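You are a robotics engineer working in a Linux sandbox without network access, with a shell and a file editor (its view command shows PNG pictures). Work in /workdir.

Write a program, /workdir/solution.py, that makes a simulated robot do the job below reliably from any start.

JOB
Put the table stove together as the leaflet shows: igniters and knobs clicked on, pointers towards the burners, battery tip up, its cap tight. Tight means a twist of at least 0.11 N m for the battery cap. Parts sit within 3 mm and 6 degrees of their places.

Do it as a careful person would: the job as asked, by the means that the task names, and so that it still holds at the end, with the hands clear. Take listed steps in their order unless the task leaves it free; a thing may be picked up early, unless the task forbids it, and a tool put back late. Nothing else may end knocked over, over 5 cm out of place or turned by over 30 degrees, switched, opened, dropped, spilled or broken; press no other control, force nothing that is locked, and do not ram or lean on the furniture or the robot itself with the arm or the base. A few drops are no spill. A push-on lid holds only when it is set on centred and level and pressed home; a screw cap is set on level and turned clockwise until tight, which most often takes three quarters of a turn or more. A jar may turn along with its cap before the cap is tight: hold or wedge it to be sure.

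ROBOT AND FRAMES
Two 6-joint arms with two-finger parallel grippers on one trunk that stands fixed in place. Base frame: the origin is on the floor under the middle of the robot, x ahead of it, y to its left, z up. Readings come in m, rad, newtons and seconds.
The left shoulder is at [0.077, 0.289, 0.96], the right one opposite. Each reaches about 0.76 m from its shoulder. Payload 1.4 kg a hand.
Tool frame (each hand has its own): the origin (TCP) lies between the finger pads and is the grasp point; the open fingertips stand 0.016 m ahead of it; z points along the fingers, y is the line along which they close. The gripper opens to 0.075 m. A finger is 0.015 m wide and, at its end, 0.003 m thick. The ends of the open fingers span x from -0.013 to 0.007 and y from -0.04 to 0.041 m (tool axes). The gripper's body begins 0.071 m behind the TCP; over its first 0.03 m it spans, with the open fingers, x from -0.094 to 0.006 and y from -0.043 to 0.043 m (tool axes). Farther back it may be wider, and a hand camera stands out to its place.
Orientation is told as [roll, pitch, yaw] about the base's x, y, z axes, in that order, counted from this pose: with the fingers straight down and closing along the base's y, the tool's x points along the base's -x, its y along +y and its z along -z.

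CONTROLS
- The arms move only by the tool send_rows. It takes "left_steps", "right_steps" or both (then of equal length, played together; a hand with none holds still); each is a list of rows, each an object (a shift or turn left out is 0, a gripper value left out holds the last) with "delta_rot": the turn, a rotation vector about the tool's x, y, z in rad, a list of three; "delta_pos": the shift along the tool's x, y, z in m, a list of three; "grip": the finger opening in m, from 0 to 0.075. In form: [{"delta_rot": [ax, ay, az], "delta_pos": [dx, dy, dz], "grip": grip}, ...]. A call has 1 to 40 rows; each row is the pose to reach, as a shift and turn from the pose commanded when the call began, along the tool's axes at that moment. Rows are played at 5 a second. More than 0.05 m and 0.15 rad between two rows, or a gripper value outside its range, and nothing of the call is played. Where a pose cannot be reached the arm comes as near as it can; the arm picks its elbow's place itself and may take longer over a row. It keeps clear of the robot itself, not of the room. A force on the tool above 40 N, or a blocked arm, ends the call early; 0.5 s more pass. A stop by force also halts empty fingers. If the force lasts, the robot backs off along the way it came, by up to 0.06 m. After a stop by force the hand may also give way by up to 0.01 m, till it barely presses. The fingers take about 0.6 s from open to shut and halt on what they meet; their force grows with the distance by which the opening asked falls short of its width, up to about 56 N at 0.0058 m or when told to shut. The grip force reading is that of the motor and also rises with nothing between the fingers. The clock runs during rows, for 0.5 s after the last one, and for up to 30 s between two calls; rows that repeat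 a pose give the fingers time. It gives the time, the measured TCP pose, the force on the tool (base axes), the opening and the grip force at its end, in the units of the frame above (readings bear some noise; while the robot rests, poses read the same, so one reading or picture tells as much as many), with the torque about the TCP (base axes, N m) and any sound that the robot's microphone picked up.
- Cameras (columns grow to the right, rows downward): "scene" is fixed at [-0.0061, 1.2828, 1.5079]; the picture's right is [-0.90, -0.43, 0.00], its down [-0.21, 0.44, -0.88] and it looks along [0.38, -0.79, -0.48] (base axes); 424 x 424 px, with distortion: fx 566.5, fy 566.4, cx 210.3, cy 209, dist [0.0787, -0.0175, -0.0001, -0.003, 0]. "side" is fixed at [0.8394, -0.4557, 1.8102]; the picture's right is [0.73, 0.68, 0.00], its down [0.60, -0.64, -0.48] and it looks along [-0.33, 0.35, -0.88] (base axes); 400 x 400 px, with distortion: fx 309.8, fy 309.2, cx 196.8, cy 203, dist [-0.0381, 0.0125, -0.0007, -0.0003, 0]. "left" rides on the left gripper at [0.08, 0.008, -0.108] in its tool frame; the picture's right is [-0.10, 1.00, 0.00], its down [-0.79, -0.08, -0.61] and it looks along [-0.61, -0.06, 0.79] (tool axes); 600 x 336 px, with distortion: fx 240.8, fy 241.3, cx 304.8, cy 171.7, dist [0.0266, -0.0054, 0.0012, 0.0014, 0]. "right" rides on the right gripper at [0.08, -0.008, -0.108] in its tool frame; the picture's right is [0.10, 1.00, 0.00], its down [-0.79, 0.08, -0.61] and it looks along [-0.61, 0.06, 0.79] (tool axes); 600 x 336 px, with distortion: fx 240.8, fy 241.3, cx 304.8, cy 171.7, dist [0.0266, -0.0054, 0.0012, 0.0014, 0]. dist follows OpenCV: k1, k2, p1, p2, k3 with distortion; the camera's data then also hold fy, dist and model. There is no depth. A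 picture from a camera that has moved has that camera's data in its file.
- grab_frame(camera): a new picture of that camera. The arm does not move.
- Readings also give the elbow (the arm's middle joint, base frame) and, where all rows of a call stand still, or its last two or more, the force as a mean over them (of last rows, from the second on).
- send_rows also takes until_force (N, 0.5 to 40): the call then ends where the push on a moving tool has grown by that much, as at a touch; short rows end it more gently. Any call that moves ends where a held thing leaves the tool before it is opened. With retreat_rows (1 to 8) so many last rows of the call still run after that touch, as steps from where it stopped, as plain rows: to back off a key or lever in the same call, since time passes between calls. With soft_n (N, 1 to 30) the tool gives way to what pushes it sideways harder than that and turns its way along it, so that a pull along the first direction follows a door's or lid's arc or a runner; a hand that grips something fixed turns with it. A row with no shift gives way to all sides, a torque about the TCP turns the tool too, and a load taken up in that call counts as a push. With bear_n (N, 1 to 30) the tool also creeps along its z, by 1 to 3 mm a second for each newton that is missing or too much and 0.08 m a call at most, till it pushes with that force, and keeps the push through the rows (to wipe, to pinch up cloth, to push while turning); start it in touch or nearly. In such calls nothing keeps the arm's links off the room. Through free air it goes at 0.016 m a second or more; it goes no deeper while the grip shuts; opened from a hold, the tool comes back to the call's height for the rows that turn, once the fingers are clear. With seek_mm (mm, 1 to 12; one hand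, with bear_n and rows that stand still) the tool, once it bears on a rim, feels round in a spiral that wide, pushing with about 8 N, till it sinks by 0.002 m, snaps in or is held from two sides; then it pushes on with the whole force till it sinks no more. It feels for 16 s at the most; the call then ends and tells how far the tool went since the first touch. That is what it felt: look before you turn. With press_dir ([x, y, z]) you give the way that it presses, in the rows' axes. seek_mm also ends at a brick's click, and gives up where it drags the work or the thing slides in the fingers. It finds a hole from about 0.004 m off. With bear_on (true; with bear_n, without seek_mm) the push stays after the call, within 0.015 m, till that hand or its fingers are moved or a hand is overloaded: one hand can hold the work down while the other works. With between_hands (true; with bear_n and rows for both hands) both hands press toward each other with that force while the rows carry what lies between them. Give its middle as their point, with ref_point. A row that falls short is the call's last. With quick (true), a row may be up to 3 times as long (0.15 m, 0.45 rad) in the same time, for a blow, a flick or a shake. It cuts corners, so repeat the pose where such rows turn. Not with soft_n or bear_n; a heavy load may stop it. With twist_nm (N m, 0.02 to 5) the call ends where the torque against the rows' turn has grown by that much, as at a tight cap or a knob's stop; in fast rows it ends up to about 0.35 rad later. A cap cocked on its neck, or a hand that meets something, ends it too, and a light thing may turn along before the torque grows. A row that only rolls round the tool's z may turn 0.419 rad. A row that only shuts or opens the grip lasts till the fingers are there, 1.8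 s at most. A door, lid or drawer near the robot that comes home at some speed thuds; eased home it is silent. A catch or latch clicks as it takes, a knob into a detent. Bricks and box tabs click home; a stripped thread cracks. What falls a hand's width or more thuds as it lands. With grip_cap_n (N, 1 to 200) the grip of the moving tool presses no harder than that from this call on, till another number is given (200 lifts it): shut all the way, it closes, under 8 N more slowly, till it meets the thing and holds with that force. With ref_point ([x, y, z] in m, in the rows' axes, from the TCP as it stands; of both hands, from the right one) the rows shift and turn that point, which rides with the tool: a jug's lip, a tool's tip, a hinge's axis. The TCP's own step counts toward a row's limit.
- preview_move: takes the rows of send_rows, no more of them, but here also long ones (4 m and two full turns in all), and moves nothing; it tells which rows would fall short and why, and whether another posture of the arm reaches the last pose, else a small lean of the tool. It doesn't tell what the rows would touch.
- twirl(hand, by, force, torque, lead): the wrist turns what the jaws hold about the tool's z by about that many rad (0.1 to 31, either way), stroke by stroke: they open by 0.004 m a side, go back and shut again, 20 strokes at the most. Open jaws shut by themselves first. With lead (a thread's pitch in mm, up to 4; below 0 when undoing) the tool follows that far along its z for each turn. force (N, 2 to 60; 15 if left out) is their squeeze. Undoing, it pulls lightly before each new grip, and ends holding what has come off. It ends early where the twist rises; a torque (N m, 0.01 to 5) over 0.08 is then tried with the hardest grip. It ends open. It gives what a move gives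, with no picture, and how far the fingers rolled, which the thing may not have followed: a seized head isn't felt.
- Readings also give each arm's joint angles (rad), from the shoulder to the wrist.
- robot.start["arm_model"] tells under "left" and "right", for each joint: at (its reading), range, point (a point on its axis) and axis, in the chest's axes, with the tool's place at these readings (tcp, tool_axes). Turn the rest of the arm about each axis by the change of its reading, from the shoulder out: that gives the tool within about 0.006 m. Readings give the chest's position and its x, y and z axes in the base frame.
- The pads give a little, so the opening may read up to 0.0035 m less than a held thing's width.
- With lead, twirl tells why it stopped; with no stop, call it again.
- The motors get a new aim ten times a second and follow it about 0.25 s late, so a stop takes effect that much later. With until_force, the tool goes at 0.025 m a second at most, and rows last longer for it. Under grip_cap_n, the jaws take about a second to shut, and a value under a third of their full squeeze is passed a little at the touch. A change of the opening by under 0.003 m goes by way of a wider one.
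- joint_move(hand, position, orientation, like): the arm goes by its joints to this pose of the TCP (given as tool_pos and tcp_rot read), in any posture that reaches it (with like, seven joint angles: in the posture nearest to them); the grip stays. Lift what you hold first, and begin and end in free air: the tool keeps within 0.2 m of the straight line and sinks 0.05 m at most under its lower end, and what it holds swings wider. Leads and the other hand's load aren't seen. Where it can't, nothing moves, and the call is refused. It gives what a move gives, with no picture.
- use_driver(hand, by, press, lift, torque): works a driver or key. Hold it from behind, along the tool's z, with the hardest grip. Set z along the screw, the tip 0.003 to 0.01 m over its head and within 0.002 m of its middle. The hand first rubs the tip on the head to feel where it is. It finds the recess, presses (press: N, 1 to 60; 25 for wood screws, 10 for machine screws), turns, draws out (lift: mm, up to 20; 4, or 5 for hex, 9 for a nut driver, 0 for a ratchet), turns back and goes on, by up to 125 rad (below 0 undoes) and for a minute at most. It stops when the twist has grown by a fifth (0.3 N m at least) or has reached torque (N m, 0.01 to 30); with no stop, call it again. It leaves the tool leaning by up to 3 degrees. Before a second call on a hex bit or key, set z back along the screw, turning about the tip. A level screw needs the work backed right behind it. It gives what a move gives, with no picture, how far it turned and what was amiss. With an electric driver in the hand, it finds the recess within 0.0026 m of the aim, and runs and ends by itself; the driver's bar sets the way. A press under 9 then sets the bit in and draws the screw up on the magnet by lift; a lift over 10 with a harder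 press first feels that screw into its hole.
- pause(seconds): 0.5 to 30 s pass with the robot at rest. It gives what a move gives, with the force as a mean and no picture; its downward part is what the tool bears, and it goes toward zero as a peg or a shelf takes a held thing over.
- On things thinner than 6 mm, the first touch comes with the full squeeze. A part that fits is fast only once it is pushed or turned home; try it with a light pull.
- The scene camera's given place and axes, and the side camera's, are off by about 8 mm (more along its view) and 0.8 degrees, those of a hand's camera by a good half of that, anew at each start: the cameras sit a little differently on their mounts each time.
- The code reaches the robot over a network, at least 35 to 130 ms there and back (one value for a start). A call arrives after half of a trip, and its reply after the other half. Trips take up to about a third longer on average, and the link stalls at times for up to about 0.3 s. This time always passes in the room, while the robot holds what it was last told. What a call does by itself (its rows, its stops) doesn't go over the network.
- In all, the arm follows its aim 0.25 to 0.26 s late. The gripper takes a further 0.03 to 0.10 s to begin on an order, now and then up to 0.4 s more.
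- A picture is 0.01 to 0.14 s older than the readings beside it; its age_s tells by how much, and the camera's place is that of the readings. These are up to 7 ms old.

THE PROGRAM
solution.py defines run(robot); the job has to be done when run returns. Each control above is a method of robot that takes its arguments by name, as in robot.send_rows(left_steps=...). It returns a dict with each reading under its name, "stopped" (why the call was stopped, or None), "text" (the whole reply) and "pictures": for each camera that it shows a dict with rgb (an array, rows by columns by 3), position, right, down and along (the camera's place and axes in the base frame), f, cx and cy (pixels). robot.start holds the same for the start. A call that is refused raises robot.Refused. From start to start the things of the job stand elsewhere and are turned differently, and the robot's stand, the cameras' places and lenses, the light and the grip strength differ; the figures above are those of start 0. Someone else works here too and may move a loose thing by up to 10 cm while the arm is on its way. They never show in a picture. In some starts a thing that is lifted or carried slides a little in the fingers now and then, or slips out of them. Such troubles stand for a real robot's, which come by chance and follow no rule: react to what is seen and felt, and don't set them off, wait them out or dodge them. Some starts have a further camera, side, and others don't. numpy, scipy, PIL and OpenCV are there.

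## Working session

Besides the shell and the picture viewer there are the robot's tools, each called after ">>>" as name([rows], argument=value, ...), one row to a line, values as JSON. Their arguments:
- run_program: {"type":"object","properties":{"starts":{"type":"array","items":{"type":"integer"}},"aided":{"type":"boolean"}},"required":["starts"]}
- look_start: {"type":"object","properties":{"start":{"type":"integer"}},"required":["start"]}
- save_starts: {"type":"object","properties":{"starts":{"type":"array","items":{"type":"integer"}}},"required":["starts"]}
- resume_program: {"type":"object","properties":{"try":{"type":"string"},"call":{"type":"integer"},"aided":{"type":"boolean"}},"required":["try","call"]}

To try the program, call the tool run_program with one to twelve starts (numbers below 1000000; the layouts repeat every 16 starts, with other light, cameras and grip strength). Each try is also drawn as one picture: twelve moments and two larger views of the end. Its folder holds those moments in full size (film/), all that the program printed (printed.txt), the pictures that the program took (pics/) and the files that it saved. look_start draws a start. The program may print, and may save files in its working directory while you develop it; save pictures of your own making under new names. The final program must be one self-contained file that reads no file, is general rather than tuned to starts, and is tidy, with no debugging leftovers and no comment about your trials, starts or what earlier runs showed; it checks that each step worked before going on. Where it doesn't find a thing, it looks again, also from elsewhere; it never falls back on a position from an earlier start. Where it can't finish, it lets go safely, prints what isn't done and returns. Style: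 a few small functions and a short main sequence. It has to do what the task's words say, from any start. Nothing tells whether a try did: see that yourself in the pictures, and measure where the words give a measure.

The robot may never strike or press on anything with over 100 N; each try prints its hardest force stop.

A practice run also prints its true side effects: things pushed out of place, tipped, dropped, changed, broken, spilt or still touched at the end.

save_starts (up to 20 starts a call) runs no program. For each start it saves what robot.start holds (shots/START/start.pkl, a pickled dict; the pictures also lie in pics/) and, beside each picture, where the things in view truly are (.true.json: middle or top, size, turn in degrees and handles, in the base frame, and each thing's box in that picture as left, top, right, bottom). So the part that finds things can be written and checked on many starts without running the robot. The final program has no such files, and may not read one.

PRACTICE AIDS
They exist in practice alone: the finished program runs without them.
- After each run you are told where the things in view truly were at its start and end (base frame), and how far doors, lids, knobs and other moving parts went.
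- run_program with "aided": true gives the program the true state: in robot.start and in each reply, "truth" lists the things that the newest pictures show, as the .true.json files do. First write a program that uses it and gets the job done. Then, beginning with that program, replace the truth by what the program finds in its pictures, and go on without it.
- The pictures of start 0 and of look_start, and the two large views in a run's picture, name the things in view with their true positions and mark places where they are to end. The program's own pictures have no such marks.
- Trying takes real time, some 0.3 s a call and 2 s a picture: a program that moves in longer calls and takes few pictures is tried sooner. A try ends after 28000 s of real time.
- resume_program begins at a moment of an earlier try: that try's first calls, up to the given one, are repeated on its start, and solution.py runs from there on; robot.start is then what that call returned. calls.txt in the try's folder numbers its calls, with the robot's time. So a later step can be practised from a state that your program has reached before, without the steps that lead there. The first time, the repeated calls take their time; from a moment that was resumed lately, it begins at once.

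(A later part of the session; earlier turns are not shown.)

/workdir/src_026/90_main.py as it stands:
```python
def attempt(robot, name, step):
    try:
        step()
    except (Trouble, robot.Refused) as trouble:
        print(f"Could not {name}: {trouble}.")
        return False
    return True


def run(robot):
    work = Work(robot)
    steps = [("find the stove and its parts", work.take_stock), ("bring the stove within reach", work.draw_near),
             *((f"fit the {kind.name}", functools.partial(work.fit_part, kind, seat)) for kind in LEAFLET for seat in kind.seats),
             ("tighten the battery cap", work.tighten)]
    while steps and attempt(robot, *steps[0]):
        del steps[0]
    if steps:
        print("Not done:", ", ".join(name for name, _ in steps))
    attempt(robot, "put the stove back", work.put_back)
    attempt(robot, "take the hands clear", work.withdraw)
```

```bash
cd /workdir; ls; cat dev/cfg.json; wc -l src/*; cat src/80_work.py src/90_main.py
```

```text
dev
pics
runs
shots
solution.py
src
src_014
src_017
src_019
src_023
src_025
src_025b
src_026
start0
v
{"most":1500,"cap":420}
   98 src/10_geometry.py
   86 src/20_shapes.py
   87 src/25_things.py
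  205 src/30_vision.py
  266 src/35_finding.py
   64 src/40_hand.py
  285 src/50_arm.py
  115 src/60_scene.py
  120 src/70_plan.py
  562 src/80_work.py
   19 src/90_main.py
 1907 total
# ---------------------------------------------------------------- the work

PARKED = np.array([-0.78, 0.05, 1.65, 1.4, 1.57, 0])
STEADY, PINCH = spread(0.4, 0.15), np.array([0, 0, 0.01])
TRIES, TWIST, EASY_REACH, LITTLE, SWING = 12, 0.25, 0.595, 0.045, 31


def tube_of(stove_pose):
    return carry(stove_pose, AHEAD * KNOB_X * MM)


def pointer_of(view, knob):
    """By how much the knob's white line is turned from the x axis of its pose."""
    def seen(frames, along, across):
        points = carry(knob.pose @ frames, lattice(along, across, (22, 22, 1)))
        return cv2.remap(view.rgb.mean(-1, dtype=np.float32), view.pixel(points).astype(np.float32), None, cv2.INTER_CUBIC)

    frames = np.vstack([lifted(turns(UP, np.arange(120) * 3 * DEG), up * MM) for up in np.linspace(-1.6, 1.6, 9)])
    line = seen(frames, (4.8, 13.8, 9), (-0.5, 0.5, 2))
    around = np.hstack([seen(frames, (4.8, 12.3, 6), (-2.8, 2.8, 2)), seen(frames, (1.5, 2.8, 3), (-0.5, 0.5, 2))])
    best, along, across = frames[np.argmax(line.mean(1) - 0.3 * line.std(1) - around.mean(1))], (5.5, 13, 8), (-3, 3, 25)
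    patch = seen(best[None], along, across).reshape(25, 8)
    weights = (patch - 0.6 * np.percentile(patch, 20) - 0.4 * patch.max(0)).clip(1e-6)
    middles = np.linspace(*across) @ weights / weights.sum(0)
    return wrapped(yaw_of(best) + np.polyfit(np.r_[0, np.linspace(*along)], np.r_[0, middles], 1, w=np.r_[0.2, np.ones(8)])[0])


def squared_up(part):
    """Levels a part that stands flat; turns a round part that leans about its own axis till its y axis is level."""
    if tilt_of(part.pose) < 4 * DEG:
        part.pose = pose(part.middle, UP * yaw_of(part.pose)) @ pose(-UP * part.shape.top / 2)
    elif not part.kind.folds:
        part.pose = part.pose @ pose(turn=UP * np.arctan2(part.pose[2, 1], part.pose[2, 0]))


class Work:
    """What the robot knows of the table, and the steps that it takes on it."""

    def __init__(self, robot):
        self.arms = [Arm(robot, side) for side in ("left", "right")]
        self.stove, self.mat = None, None
        self.loose, self.fitted, self.ruled_out, self.searches = [], [], [], 0
        self.furniture = [placed(Shape(bars=[((170, -900, 700), (900, 900, 815))]))]
        self.rng = np.random.default_rng(0)

    def parts(self, but=None):
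        return [part for part in self.fitted + self.loose if part is not but]

    def things(self, but=None):
        return [self.stove] * bool(self.stove) + self.parts(but) + self.furniture

    def hiding(self, but=None):
        return [*self.things(but), BODY]

    def possible(self, kind, place):
        """Whether the place is on the stove or the free part of the table, and not one at which this kind was looked for in vain."""
        x, y, _ = carry(inverse(self.mat.pose), place)
        over_stove = all(abs(carry(inverse(self.stove.pose), place)[:2]) < STOVE.box[1, :2])
        on_label = kind is IGNITER and abs(x + 0.17) < 0.025 and abs(y - 0.453) < 0.078
        return (-0.25 < x < (0.2 if abs(y) > 0.41 else 0.225) and abs(y) < 0.66 and over_stove == (place[2] > PLATE_Z)
                and not on_label and not any(k is kind and norm(place - at) < 0.02 for k, at in self.ruled_out))

    def park(self, arm):
        if norm(arm.q - PARKED) > 0.3:
            arm.follow(route(arm, PARKED, self.things()))

    def go(self, arm, q, grip=None, load=None):
        if q is None:
            raise Trouble("it is out of reach")
        for other in self.arms:
            if other is not arm:
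                self.park(other)
        insist_on(arm.follow(route(arm, q, self.things(load), load), grip, stride=0.025 if load else 0.04))
        if norm((arm.tool - arm.tool_at(q))[:3, 3]) > 0.05:
            raise Trouble("the arm did not get there")

    def hover(self, arm, tool, height, grip=None, load=None):
        self.go(arm, raised(arm, arm.joints_for(tool), tool[2, 3] + height), grip, load)

    def look(self, arm, load=None):
        """A view from the arm's camera; what it shows of the stove, and of parts on it that are not too near, corrects the arm's pose."""
        view, pivot = arm.look(), arm.tool[:3, 3]
        if load:
            load.pose = arm.tool @ load.in_hand
        marks = [part for part in self.fitted if part.shape.distance(carry(inverse(part.pose), [view.eye]))[0] > 0.09]
        match = functools.partial(fit, view, [self.stove, *marks], pivot, others=[part for part in self.parts() if part not in marks])
        found = match(arm.doubt(pivot))
        if found.length > 700 and (found.support < 0.6 or found.surprise > 4):
            wide = match(arm.doubt(pivot) + spread(8, 2), tries=12)
            if wide.support > max(found.support + 0.08, 0.55):
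                arm.cov += 0.3 * arm.UNKNOWN
                found = match(arm.doubt(pivot), tries=0, start=wide.step)
        arm.sure = found.support > (0.37 if found.length > 1500 and found.surprise < 3 else 0.45) and found.length > 250 and found.surprise < 6
        if arm.sure:
            arm.correct(found, pivot)
        if load:
            load.pose = arm.tool @ load.in_hand
        return arm.view()

    def views_from(self, stations):
        """A view from each arm and its joint angles, as far as the arms get there."""
        views = []
        for arm, q in stations:
            with contextlib.suppress(Trouble):
                arm.droop = np.zeros(6)
                if norm(q - arm.q) > 0.1:
                    self.go(arm, q, OPEN)
                views.append(self.look(arm))
        return views

    def views_of(self, arm, place, distance, wishes, but=None):
        options = (vantage(arm, place, distance, self.things(but), *wish) for wish in wishes)
        return self.views_from((arm, q) for q in options if q is not None)

    def glimpses(self, arm, distance, wishes):
        """Views for each place and heading that the arm gets to, with no correction of its pose."""
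        for place, heading in wishes:
            try:
                self.go(arm, vantage(arm, np.array([*place, PLATE_Z]), distance, self.things(), heading, -15), OPEN)
            except Trouble:
                continue
            yield arm.look()

    def find_stove(self, arm):
        wishes = ((0.52, 0), 0), ((0.44, -0.08), 0), ((0.6, 0), 0), ((0.52, 0.12), 30), ((0.52, -0.12), -30), ((0.4, 0.05), 0)
        for view in self.glimpses(arm, 0.31, wishes):
            seen = stove_sighting(view)
            if seen is not None:
                self.stove = self.stove or placed(STOVE, pose([*seen[:2, 3], PLATE_Z], UP * yaw_of(seen)))
                pivot = self.stove.pose[:3, 3]
                start = step_between(self.stove.pose, seen, pivot)
                arm.correct(fit(arm.view(), [self.stove], pivot, arm.doubt(pivot), tries=0, start=start), pivot)
                arm.grey = mat_colour(arm.view(), self.stove)
                return
        raise Trouble("the stove was not found")

    def survey(self):
        """Views of the whole table, from other places each time."""
        places = carry(self.mat.pose, lattice((-240, 240, 19), (-630, 630, 48), (12, 12, 1)))
        places[STOVE.distance(carry(inverse(self.stove.pose), places)) < 0, 2] = PLATE_Z + 0.025
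        return self.views_from(covering_views(self.arms, places, self.stove, self.things(), self.rng))

    def take_stock(self):
        for arm in self.arms:
            self.find_stove(arm)
            place = self.stove.pose[:3, 3] + [-0.02, 0.05 * np.sign(arm.chain.foot[1]), 0.012]
            self.views_of(arm, place, 0.22, ((70, -15), (-70, -5), (0, 30)))
        self.mat = placed(MAT, pose([*self.stove.pose[:2, 3], MAT_Z]))
        self.furniture.append(placed(BOARD, self.mat.pose @ pose(-0.03 * AHEAD) @ BOARD_POSE))
        views = self.survey()
        self.mat = mat_under(self.stove, views)
        self.furniture = [self.mat, placed(TABLE, self.mat.pose), placed(BOARD, self.mat.pose @ BOARD_POSE)]
        self.loose = find_parts([kind for kind in LEAFLET for _ in kind.seats], views, self.hiding(), self.possible)
        for part in self.loose:
            squared_up(part)

    def spots_for(self, part):
        return free_spots(part, self.stove, self.mat, self.parts(part))

    def plan(self, part, seat):
        return next_leg(self.arms, part, self.stove.pose @ seat, self.things(part), lambda: self.spots_for(part))

    def difficulty(self, part, T):
        return (strain(self.arms, part.kind, T, self.things(part)) + grasps_of(part.kind)[1]).min()

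    def nearest_arm(self, place):
        return min(self.arms, key=lambda arm: norm(arm.chain.foot - place))

    def sighting(self, part, views, reach):
        """The pose that the views bear out best: near the one known, or another within reach of it."""
        kind, others, slack = part.kind, self.hiding(part), spread(1, 0.3)
        options = [best_pose([Part(kind, part.pose, part.cov + spread(4, 3), familiar=max(part.familiar, 0.8))], views, others, slack)]
        for level in LEVELS[:1 + (part.middle[2] > PLATE_Z)]:
            options += candidates(kind, views, [likely_places(view, [kind], level, self.possible) for view in views], others, slack, [])
        for found in options:
            found.shift = norm(found.middle - part.middle)
            found.score -= 0.1 * ramp(found.shift, 0.01, 0.04) + (found.shift > reach)
        return max(options, key=lambda found: found.score)

    def inspect(self, arm, part, reach=0.16):
        """Looks at the part closely, and if need be from farther off, and takes in how it lies now; tells whether it was seen."""
        for distance, wishes, needed in ((0.16, ((-55, 10), (55, 10)), 0.3), (0.25, ((60, -5), (0, -20), (-60, -5)), 0.22)):
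            views = self.views_of(arm, part.middle, distance + 0.8 * part.shape.radius, wishes, part)
            best = self.sighting(part, views, reach)
            if best.score > (needed + 0.04 * part.troubles if part.familiar < 1 else 0.22):
                break
        else:
            return False
        part.pose, part.cov, part.score = best.pose, best.cov, best.score
        if part.kind is KNOB:
            part.pose = part.pose @ pose(turn=UP * np.angle(sum(np.exp(1j * pointer_of(view, part)) for view in views)))
            part.shape, part.cov = KNOB_IN_DETAIL, part.cov + spread(0.3, [0.5, 0.5, 4])
            best_pose([part], views, self.hiding(part), spread(1, 0.3))
        part.cov = part.cov + spread(0.7, 0.5)
        squared_up(part)
        return best.shift < 0.025 or self.inspect(arm, part, 0.025)

    def search(self, kind):
        """Looks all over the table for a further part of this kind; the second time also behind the stove, by drawing it near."""
        self.searches += 1
        if self.searches > 8:
            raise Trouble("it was not found")
        if self.searches == 2 and self.stove.pose[0, 3] > 0.51:
            self.move_stove(-LITTLE * AHEAD)
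        views = self.survey()
        found = [part for level in LEVELS for part in find_parts([kind], views, self.hiding(), self.possible, level)]
        if found:
            self.loose.append(max(found, key=lambda part: part.score))
            squared_up(self.loose[-1])
        else:
            self.ruled_out = []

    def rule_out(self, part):
        self.loose.remove(part)
        self.ruled_out.append((part.kind, part.middle))

    def find(self, kind, seat):
        """A loose part of this kind, seen from close by."""
        while True:
            parts = [part for part in self.loose if part.kind is kind]
            for part in sorted(parts, key=lambda part: norm(part.middle - carry(self.stove.pose, seat[:3, 3]))):
                leg = self.plan(part, seat)
                if self.inspect(leg.arm if leg.cost < np.inf else self.nearest_arm(part.middle), part):
                    return part
                self.rule_out(part)
            self.search(kind)

    def recheck(self, arm, part):
        """Looks at the part from where the hand is; it has to be about where it was."""
        view = arm.look()
        found = part.match(view, self.hiding(part), STEADY, 3)
        if found.support > (0.17 if part.kind is IGNITER else 0.25):
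            part.take_in(found, STEADY)
        elif found.length > 40 and in_sight(view.eye, part.middle[None], [placed(BODY.shape, pose([0.02, 0, 0.01]))])[0]:
            raise Trouble("it has been moved")
        return found

    def pick(self, arm, part, grasp):
        kind = part.kind
        above = 0.02 + (0.015 if part.lying else part.shape.top - kind.tip)
        self.hover(arm, part.pose @ grasp, above, min(opening_for(kind) + 0.015, OPEN))
        arm.settle(lifted(part.pose @ grasp, above - 0.01), 0.004)
        self.recheck(arm, part)
        for height in (0.003, 0, 0):
            arm.settle(lifted(part.pose @ grasp, height), 0.001 + height, opening_for(kind))
            self.recheck(arm, part)
            if norm((arm.tool - part.pose @ grasp)[:3, 3]) < 0.002:
                break
        slip = step_between(inverse(grasp), inverse(arm.tool) @ part.pose, PINCH)
        if norm(slip[:3]) > 0.01:
            raise Trouble("the hand did not get to it")
        arm.grip(0)
        part.in_hand = part.taken = nudged(inverse(grasp), slip * [1, 0, 1, 0, 1, 0], PINCH)
        if not self.holds(arm, part):
            part.troubles += 2 * (arm.gap > kind.width)
            arm.grip(opening_for(kind))
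        arm.rise(0.03, 0.005)
        if not self.holds(arm, part):
            raise Trouble("the grasp missed it")
        part.familiar = 1

    def holds(self, arm, part):
        return -0.0035 < arm.gap - part.kind.width < (0.0003 if part.kind is IGNITER else 0.002)

    def measure_load(self, arm, part):
        """Looks how the part sits between the fingers: as it was taken, unless it has clearly slid."""
        view, slack = self.look(arm, part), spread(0.2, 0.1)
        if not self.holds(arm, part):
            raise Trouble("it slipped out of the fingers")
        swing = lever(part.middle - carry(arm.tool, PINCH)) @ both_axes(arm.tool)
        steady, slid = (Part(part.kind, arm.tool @ part.taken, swing @ doubt @ swing.T, part.shape)
                        for doubt in (spread([1.2, 0.4, 1], [1.5, 2, 2.5]), spread([3.2, 0.5, 3.2], [3.5, 6, 4])))
        for guess, tries in ((steady, 2), (slid, 6)):
            guess.found = guess.match(view, [], slack, tries)
            guess.take_in(guess.found, slack)
        best = slid if slid.found.support > max(steady.found.support + 0.13, 0.5) else steady
        if best.found.support > 0.25:
            part.pose, part.in_hand = best.pose, inverse(arm.tool) @ best.pose
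        if best is slid:
            part.taken = part.in_hand
        return best.found

    def line_up(self, arm, part, target, height):
        """Brings the held part to that height over the target."""
        for more in (0.012, 0, 0, 0, 0):
            self.measure_load(arm, part)
            off = step_between(lifted(target, height), part.pose, target[:3, 3] + UP * height)
            if norm(off[:2]) < 0.0015 and abs(off[2]) < 0.003 and norm(off[3:5]) < 2 * DEG and abs(off[5]) < 1.5 * DEG:
                break
            arm.settle(lifted(target, height + more) @ inverse(part.in_hand), 0.001 + more / 4)

    def push_home(self, arm, part, seat):
        """Feels the part into its seat and presses it on if it is one that clicks; tells whether it went in."""
        kind, arm.sounds = part.kind, ""
        arm.approach(lifted(seat, max(kind.sink - 0.003, -0.001)) @ inverse(part.in_hand))
        for feeling, play in (({"bear_n": 3}, 0.003), ({"bear_n": 8, "seek_mm": 5}, 0.006)):
            arm.send([arm.aim] * (5 + int(kind.sink / 0.003)), press_dir=arm.downwards(), **feeling)
            self.measure_load(arm, part)
            off = (part.pose - seat)[:3, 3]
            if "snap" in arm.sounds or off[2] < max(0.0035, 0.4 * kind.sink, kind.sink - 0.02) and norm(off[:2]) < play + kind.drop:
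                if kind.clicks:
                    self.click(arm)
                return True
            if norm(off[:2]) > 0.006:
                break
        return False

    def click(self, arm):
        """Presses down, harder each time, till the part is heard to snap on."""
        q = arm.q
        for force in (8, 13, 19, 25):
            if "snap" in arm.sounds or arm.push(q, -force * UP):
                break
        if arm.aim is not arm.reading:
            arm.relax()

    def place(self, arm, part, target, seated):
        height = part.kind.sink * seated + 0.005
        self.hover(arm, lifted(target, height) @ inverse(part.in_hand), 0.022, load=part)
        for _ in range(4):
            self.line_up(arm, part, target, height)
            if not seated:
                arm.approach(lifted(target, -0.001) @ inverse(part.in_hand))
            if not seated or self.push_home(arm, part, target):
                return
            arm.rise(target[2, 3] + height + 0.01 - part.pose[2, 3])
        raise Trouble("it did not go home")

    def let_go(self, arm, part):
        """Opens the hand, with no push or pull left in the arm, and lifts it clear."""
        part.pose, part.cov = arm.tool @ part.in_hand, spread(2, 3)
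        arm.send([arm.reading], opening_for(part.kind))
        arm.rise(0.04)

    def sits(self, arm, part, seat):
        """Whether the part was heard to snap on and stayed so, or else one of a few views shows it in its seat."""
        if part.kind.clicks:
            return "snap" in arm.sounds and "pop" not in arm.sounds
        middle = carry(seat, UP * part.shape.top / 2)
        further = (view for wish in ((0, -15), (60, 0), (-60, 0)) for view in self.views_of(arm, carry(seat, UP * part.shape.top), 0.18, [wish]))
        for view in itertools.chain([self.look(arm)], further):
            seen = Part(part.kind, seat, spread([2, 2, 1], [2, 2, 3]))
            found = seen.match(view, self.hiding(part), STEADY, 3)
            seen.take_in(found, STEADY)
            if found.support > 0.3 and max(norm(seen.middle - middle), 0.035 * tilt_of(seen.pose)) < part.kind.play:
                return True
        return False

    def set_aside(self, arm, part, origin):
        rest = rest_for(arm, part, self.things(part), self.spots_for(part))
        with contextlib.suppress(Trouble):
            self.place(arm, part, origin if rest is None else rest, False)

    def carry_over(self, part, leg):
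        """Takes the part one leg of its way; if it can't be placed there, it is set aside."""
        if leg.cost == np.inf:
            raise Trouble("no grasp brings it to its place")
        arm, origin = leg.arm, part.pose
        arm.droop = np.zeros(6)
        arm.failed.append(origin @ leg.grasp)
        try:
            self.pick(arm, part, leg.grasp)
            arm.failed[-1] = leg.target @ leg.grasp
            self.place(arm, part, leg.target, leg.last)
        except Trouble:
            if self.holds(arm, part):
                self.set_aside(arm, part, origin)
            raise
        finally:
            arm.droop = np.zeros(6)
            if self.holds(arm, part):
                self.let_go(arm, part)

    def shift(self, motion):
        """Takes the stove, and all that is on it, to have moved so."""
        for thing in [self.stove, *self.fitted, *(part for part in self.loose if part.middle[2] > PLATE_Z)]:
            thing.pose = motion @ thing.pose

    def slide(self, by):
        """How the stove moves when its battery tube is dragged by that much: it also turns, as the tube is off its middle."""
        tube = tube_of(self.stove.pose)
        return nudged(np.eye(4), np.r_[by, SWING * np.cross(tube - self.stove.pose[:3, 3], by)], tube)

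    @contextlib.contextmanager
    def supposing(self, by):
        motion = self.slide(by)
        self.shift(motion)
        try:
            yield
        finally:
            self.shift(inverse(motion))

    def room_left(self, by, part, T):
        """How far the stove, slid by that much, would keep from the part at the pose T."""
        return min(STOVE.distance(carry(inverse(self.slide(share * by) @ self.stove.pose) @ T, part.shape.points)).min() for share in (0.5, 1))

    def in_the_way(self, by):
        return [part for part in self.loose if part.middle[2] < PLATE_Z
                and self.room_left(by, part, part.pose) < min(self.room_left(0 * by, part, part.pose), 0.008)]

    def clear_the_way(self, by):
        """Sets aside the parts that the stove would run into."""
        for _ in range(TRIES):
            part = next(iter(self.in_the_way(by)), None)
            if part is None:
                return
            if not self.inspect(self.nearest_arm(part.middle), part):
                self.loose.remove(part)
                continue
            spot = min(self.spots_for(part), key=lambda T: self.difficulty(part, T) - 200 * min(self.room_left(by, part, T), 0.06))
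            leg = next_leg(self.arms, part, spot, self.things(part), list)
            leg.last = False
            with contextlib.suppress(Trouble):
                self.carry_over(part, leg)
        raise Trouble("parts lie in the stove's way")

    def drag_stove(self, by):
        """Grips the battery tube and slides the stove over the mat. Fingers along the way give least, and pull better than they push."""
        handle, grasps = pose(tube_of(self.stove.pose) - 0.002 * UP), grasps_of(BATTERY_CAP)[0]
        along = grasps[..., :3, 2] @ unit(by)
        costs = strain(self.arms, BATTERY_CAP, handle, self.things()) + 5 * along - 15 * along ** 2
        with self.supposing(by):
            costs += strain(self.arms, BATTERY_CAP, pose(by) @ handle, self.things())
        if costs.min() == np.inf:
            raise Trouble("no grasp can move the stove")
        side, heading, way = np.unravel_index(np.argmin(costs), costs.shape)
        arm, tool = self.arms[side], handle @ grasps[heading, way]
        self.hover(arm, tool, 0.045, opening_for(BATTERY_CAP))
        for height in (0.025, 0.003, 0):
            self.look(arm)
            arm.settle(lifted(tool, height), 0.002 + height / 8)
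        arm.grip(0)
        moved = arm.drag(by)
        if norm(moved - by) > 0.5 * norm(by):
            arm.failed.append(tool)
        arm.grip(opening_for(BATTERY_CAP))
        arm.rise(0.04)
        self.refind_stove(arm, moved)

    def refind_stove(self, arm, moved):
        """Finds the stove somewhere on the way that the hand went, as it may have slipped."""
        pivot = self.stove.pose[:3, 3]
        guesses = [step_between(np.eye(4), self.slide(share * moved), pivot) for share in np.linspace(1, 0, int(norm(moved) / 0.015) + 2)]
        for view in self.glimpses(arm, 0.27, [((pivot + moved)[:2], heading) for heading in (0, 45, -45, 90, -90)]):
            near, far = (arm.doubt(pivot) + spread([size, size, 0], [0, 0, size / 2]) for size in (7, 60))
            found = max((fit(view, [self.stove, *self.fitted], pivot, far, self.loose, 10, guess, near) for guess in guesses),
                        key=lambda found: found.support)
            if found.support > 0.43:
                self.shift(nudged(np.eye(4), found.step * [1, 1, 0, 0, 0, 1], pivot))
                for other in self.arms:
                    other.cov[6:12, 6:12] += spread([3, 3, 0], [0, 0, 0.4])
                return
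        raise Lost("the stove was not found again")

    def move_stove(self, by):
        """Slides the stove's battery tube by that much, or as nearly as three pulls get it."""
        goal, way = tube_of(self.stove.pose) + by, unit(by)
        for _ in range(3):
            by = self.on_mat(goal - tube_of(self.stove.pose))
            if by @ way < 0.01:
                return
            self.clear_the_way(by)
            with contextlib.suppress(Trouble):
                self.drag_stove(by)

    def on_mat(self, by):
        """The shift, changed so that the stove's corners keep off the mat's long edges."""
        corners = STOVE.box[1] * [[1, 1, 0], [1, -1, 0], [-1, 1, 0], [-1, -1, 0]]
        x = carry(inverse(self.mat.pose) @ self.slide(by) @ self.stove.pose, corners)[:, 0]
        return by + AHEAD * (max(MAT.box[0, 0] - x.min(), 0) + min(MAT.box[1, 0] - x.max(), 0))

    def draw_near(self):
        """Draws the stove nearer if its battery tube is too far off for a cap to be turned on it."""
        tube = tube_of(self.stove.pose)
        excess = norm((tube - self.nearest_arm(tube).chain.foot) * FLAT) - EASY_REACH
        if excess > 0.015:
            self.move_stove(-excess * AHEAD)

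    def make_room(self, part):
        """Slides the stove out of the way if that makes the part much easier to take."""
        def cost(by):
            with self.supposing(by):
                return self.difficulty(part, part.pose)

        now = cost(np.zeros(3))
        if now > 14 and part.middle[2] < PLATE_Z:
            shifts = [self.on_mat(size * heading[:3, 0]) for size in (0.035, 0.07, 0.11, 0.15) for heading in HEADINGS[::3]]
            costs = [cost(by) + 3 + 130 * norm(by) + 100 * max(by[0], 0) + 10 * len(self.in_the_way(by)) for by in shifts]
            if min(costs) < now:
                self.move_stove(shifts[np.argmin(costs)])

    def fit_part(self, kind, seat):
        """Brings a part of this kind to the seat, over as many legs and tries as it takes."""
        trouble, self.searches = Trouble("it could not be brought to its place"), 0
        for arm in self.arms:
            arm.failed = []
        for _ in range(TRIES):
            part = self.find(kind, seat)
            try:
                self.make_room(part)
                leg = self.plan(part, seat)
                self.carry_over(part, leg)
                if leg.last and not self.sits(leg.arm, part, leg.target):
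                    raise Trouble("it does not sit right")
            except Trouble as latest:
                trouble, part.troubles = latest, part.troubles + 1
                if part.troubles >= 4 and part.familiar < 1:
                    self.rule_out(part)
                continue
            if leg.last:
                part.pose, part.home = leg.target, True
                self.loose.remove(part)
                self.fitted.append(part)
                return
        raise trouble

    def thread_left(self, arm, cap):
        """Measures how high the cap still stands over the plate."""
        found = fit(self.look(arm), [cap], cap.middle, spread([0.3, 0.3, 2], 1), tries=6)
        if found.support > 0.4:
            cap.pose = lifted(cap.pose, found.step[2])
        return cap.pose[2, 3] - PLATE_Z

    def screw_down(self, arm, cap, grasp, angle):
        """Turns the cap clockwise, stroke by stroke; tells whether it is down and has stopped the hand twice running."""
        opening, stops = opening_for(cap.kind), 0
        self.hover(arm, cap.pose @ grasp, 0.04, opening)
        self.look(arm)
        arm.settle(lifted(cap.pose @ grasp, 0.024), 0.002)
        for _ in range(int(2 * THREAD / PITCH * 2 * np.pi / angle)):
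            nearly = self.thread_left(arm, cap) < 0.0017
            tools = cap.pose @ turns(UP, -np.linspace(0, angle, int(angle / (0.06 if nearly else 0.125)) + 2)) @ grasp
            arm.settle(tools[0], 0.001)
            if norm((arm.tool - tools[0])[:3, 3]) > 0.007:
                return False
            arm.grip(0)
            stopped = arm.follow(arm.joints_for(tools[1:]), bear_n=4, press_dir=arm.downwards(), twist_nm=TWIST)
            held = self.holds(arm, cap)
            arm.grip(opening)
            stops = stops + 1 if held and nearly and "torque" in str(stopped) else 0
            if stops == 2:
                return True
            back = arm.joints_for(lifted(tools[::-1], 0.006))
            arm.follow(back[np.argmin(norm(back - arm.q)):][::-2][::-1])
        return False

    def tighten(self):
        cap, tight = self.fitted[-1], False
        for _ in range(4):
            arm, grasp, angle = stroke_for(self.arms, cap, self.things(cap))
            arm.failed.append(cap.pose @ grasp)
            arm.droop = np.zeros(6)
            with contextlib.suppress(Trouble):
                tight = self.screw_down(arm, cap, grasp, angle)
            arm.rise(0.04)
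            if tight:
                return
        raise Trouble("it did not get tight")

    def withdraw(self):
        for arm in self.arms:
            self.park(arm)
def attempt(robot, name, step):
    try:
        step()
    except (Trouble, Lost, robot.Refused) as trouble:
        print(f"Could not {name}: {trouble}.")
        return False
    return True


def run(robot):
    work = Work(robot)
    steps = [("find the stove and its parts", work.take_stock), ("bring the stove within reach", work.draw_near),
             *((f"fit the {kind.name}", functools.partial(work.fit_part, kind, seat)) for kind in LEAFLET for seat in kind.seats),
             ("tighten the battery cap", work.tighten)]
    while steps and attempt(robot, *steps[0]):
        del steps[0]
    if steps:
        print("Not done:", ", ".join(name for name, _ in steps))
    attempt(robot, "take the hands clear", work.withdraw)
```

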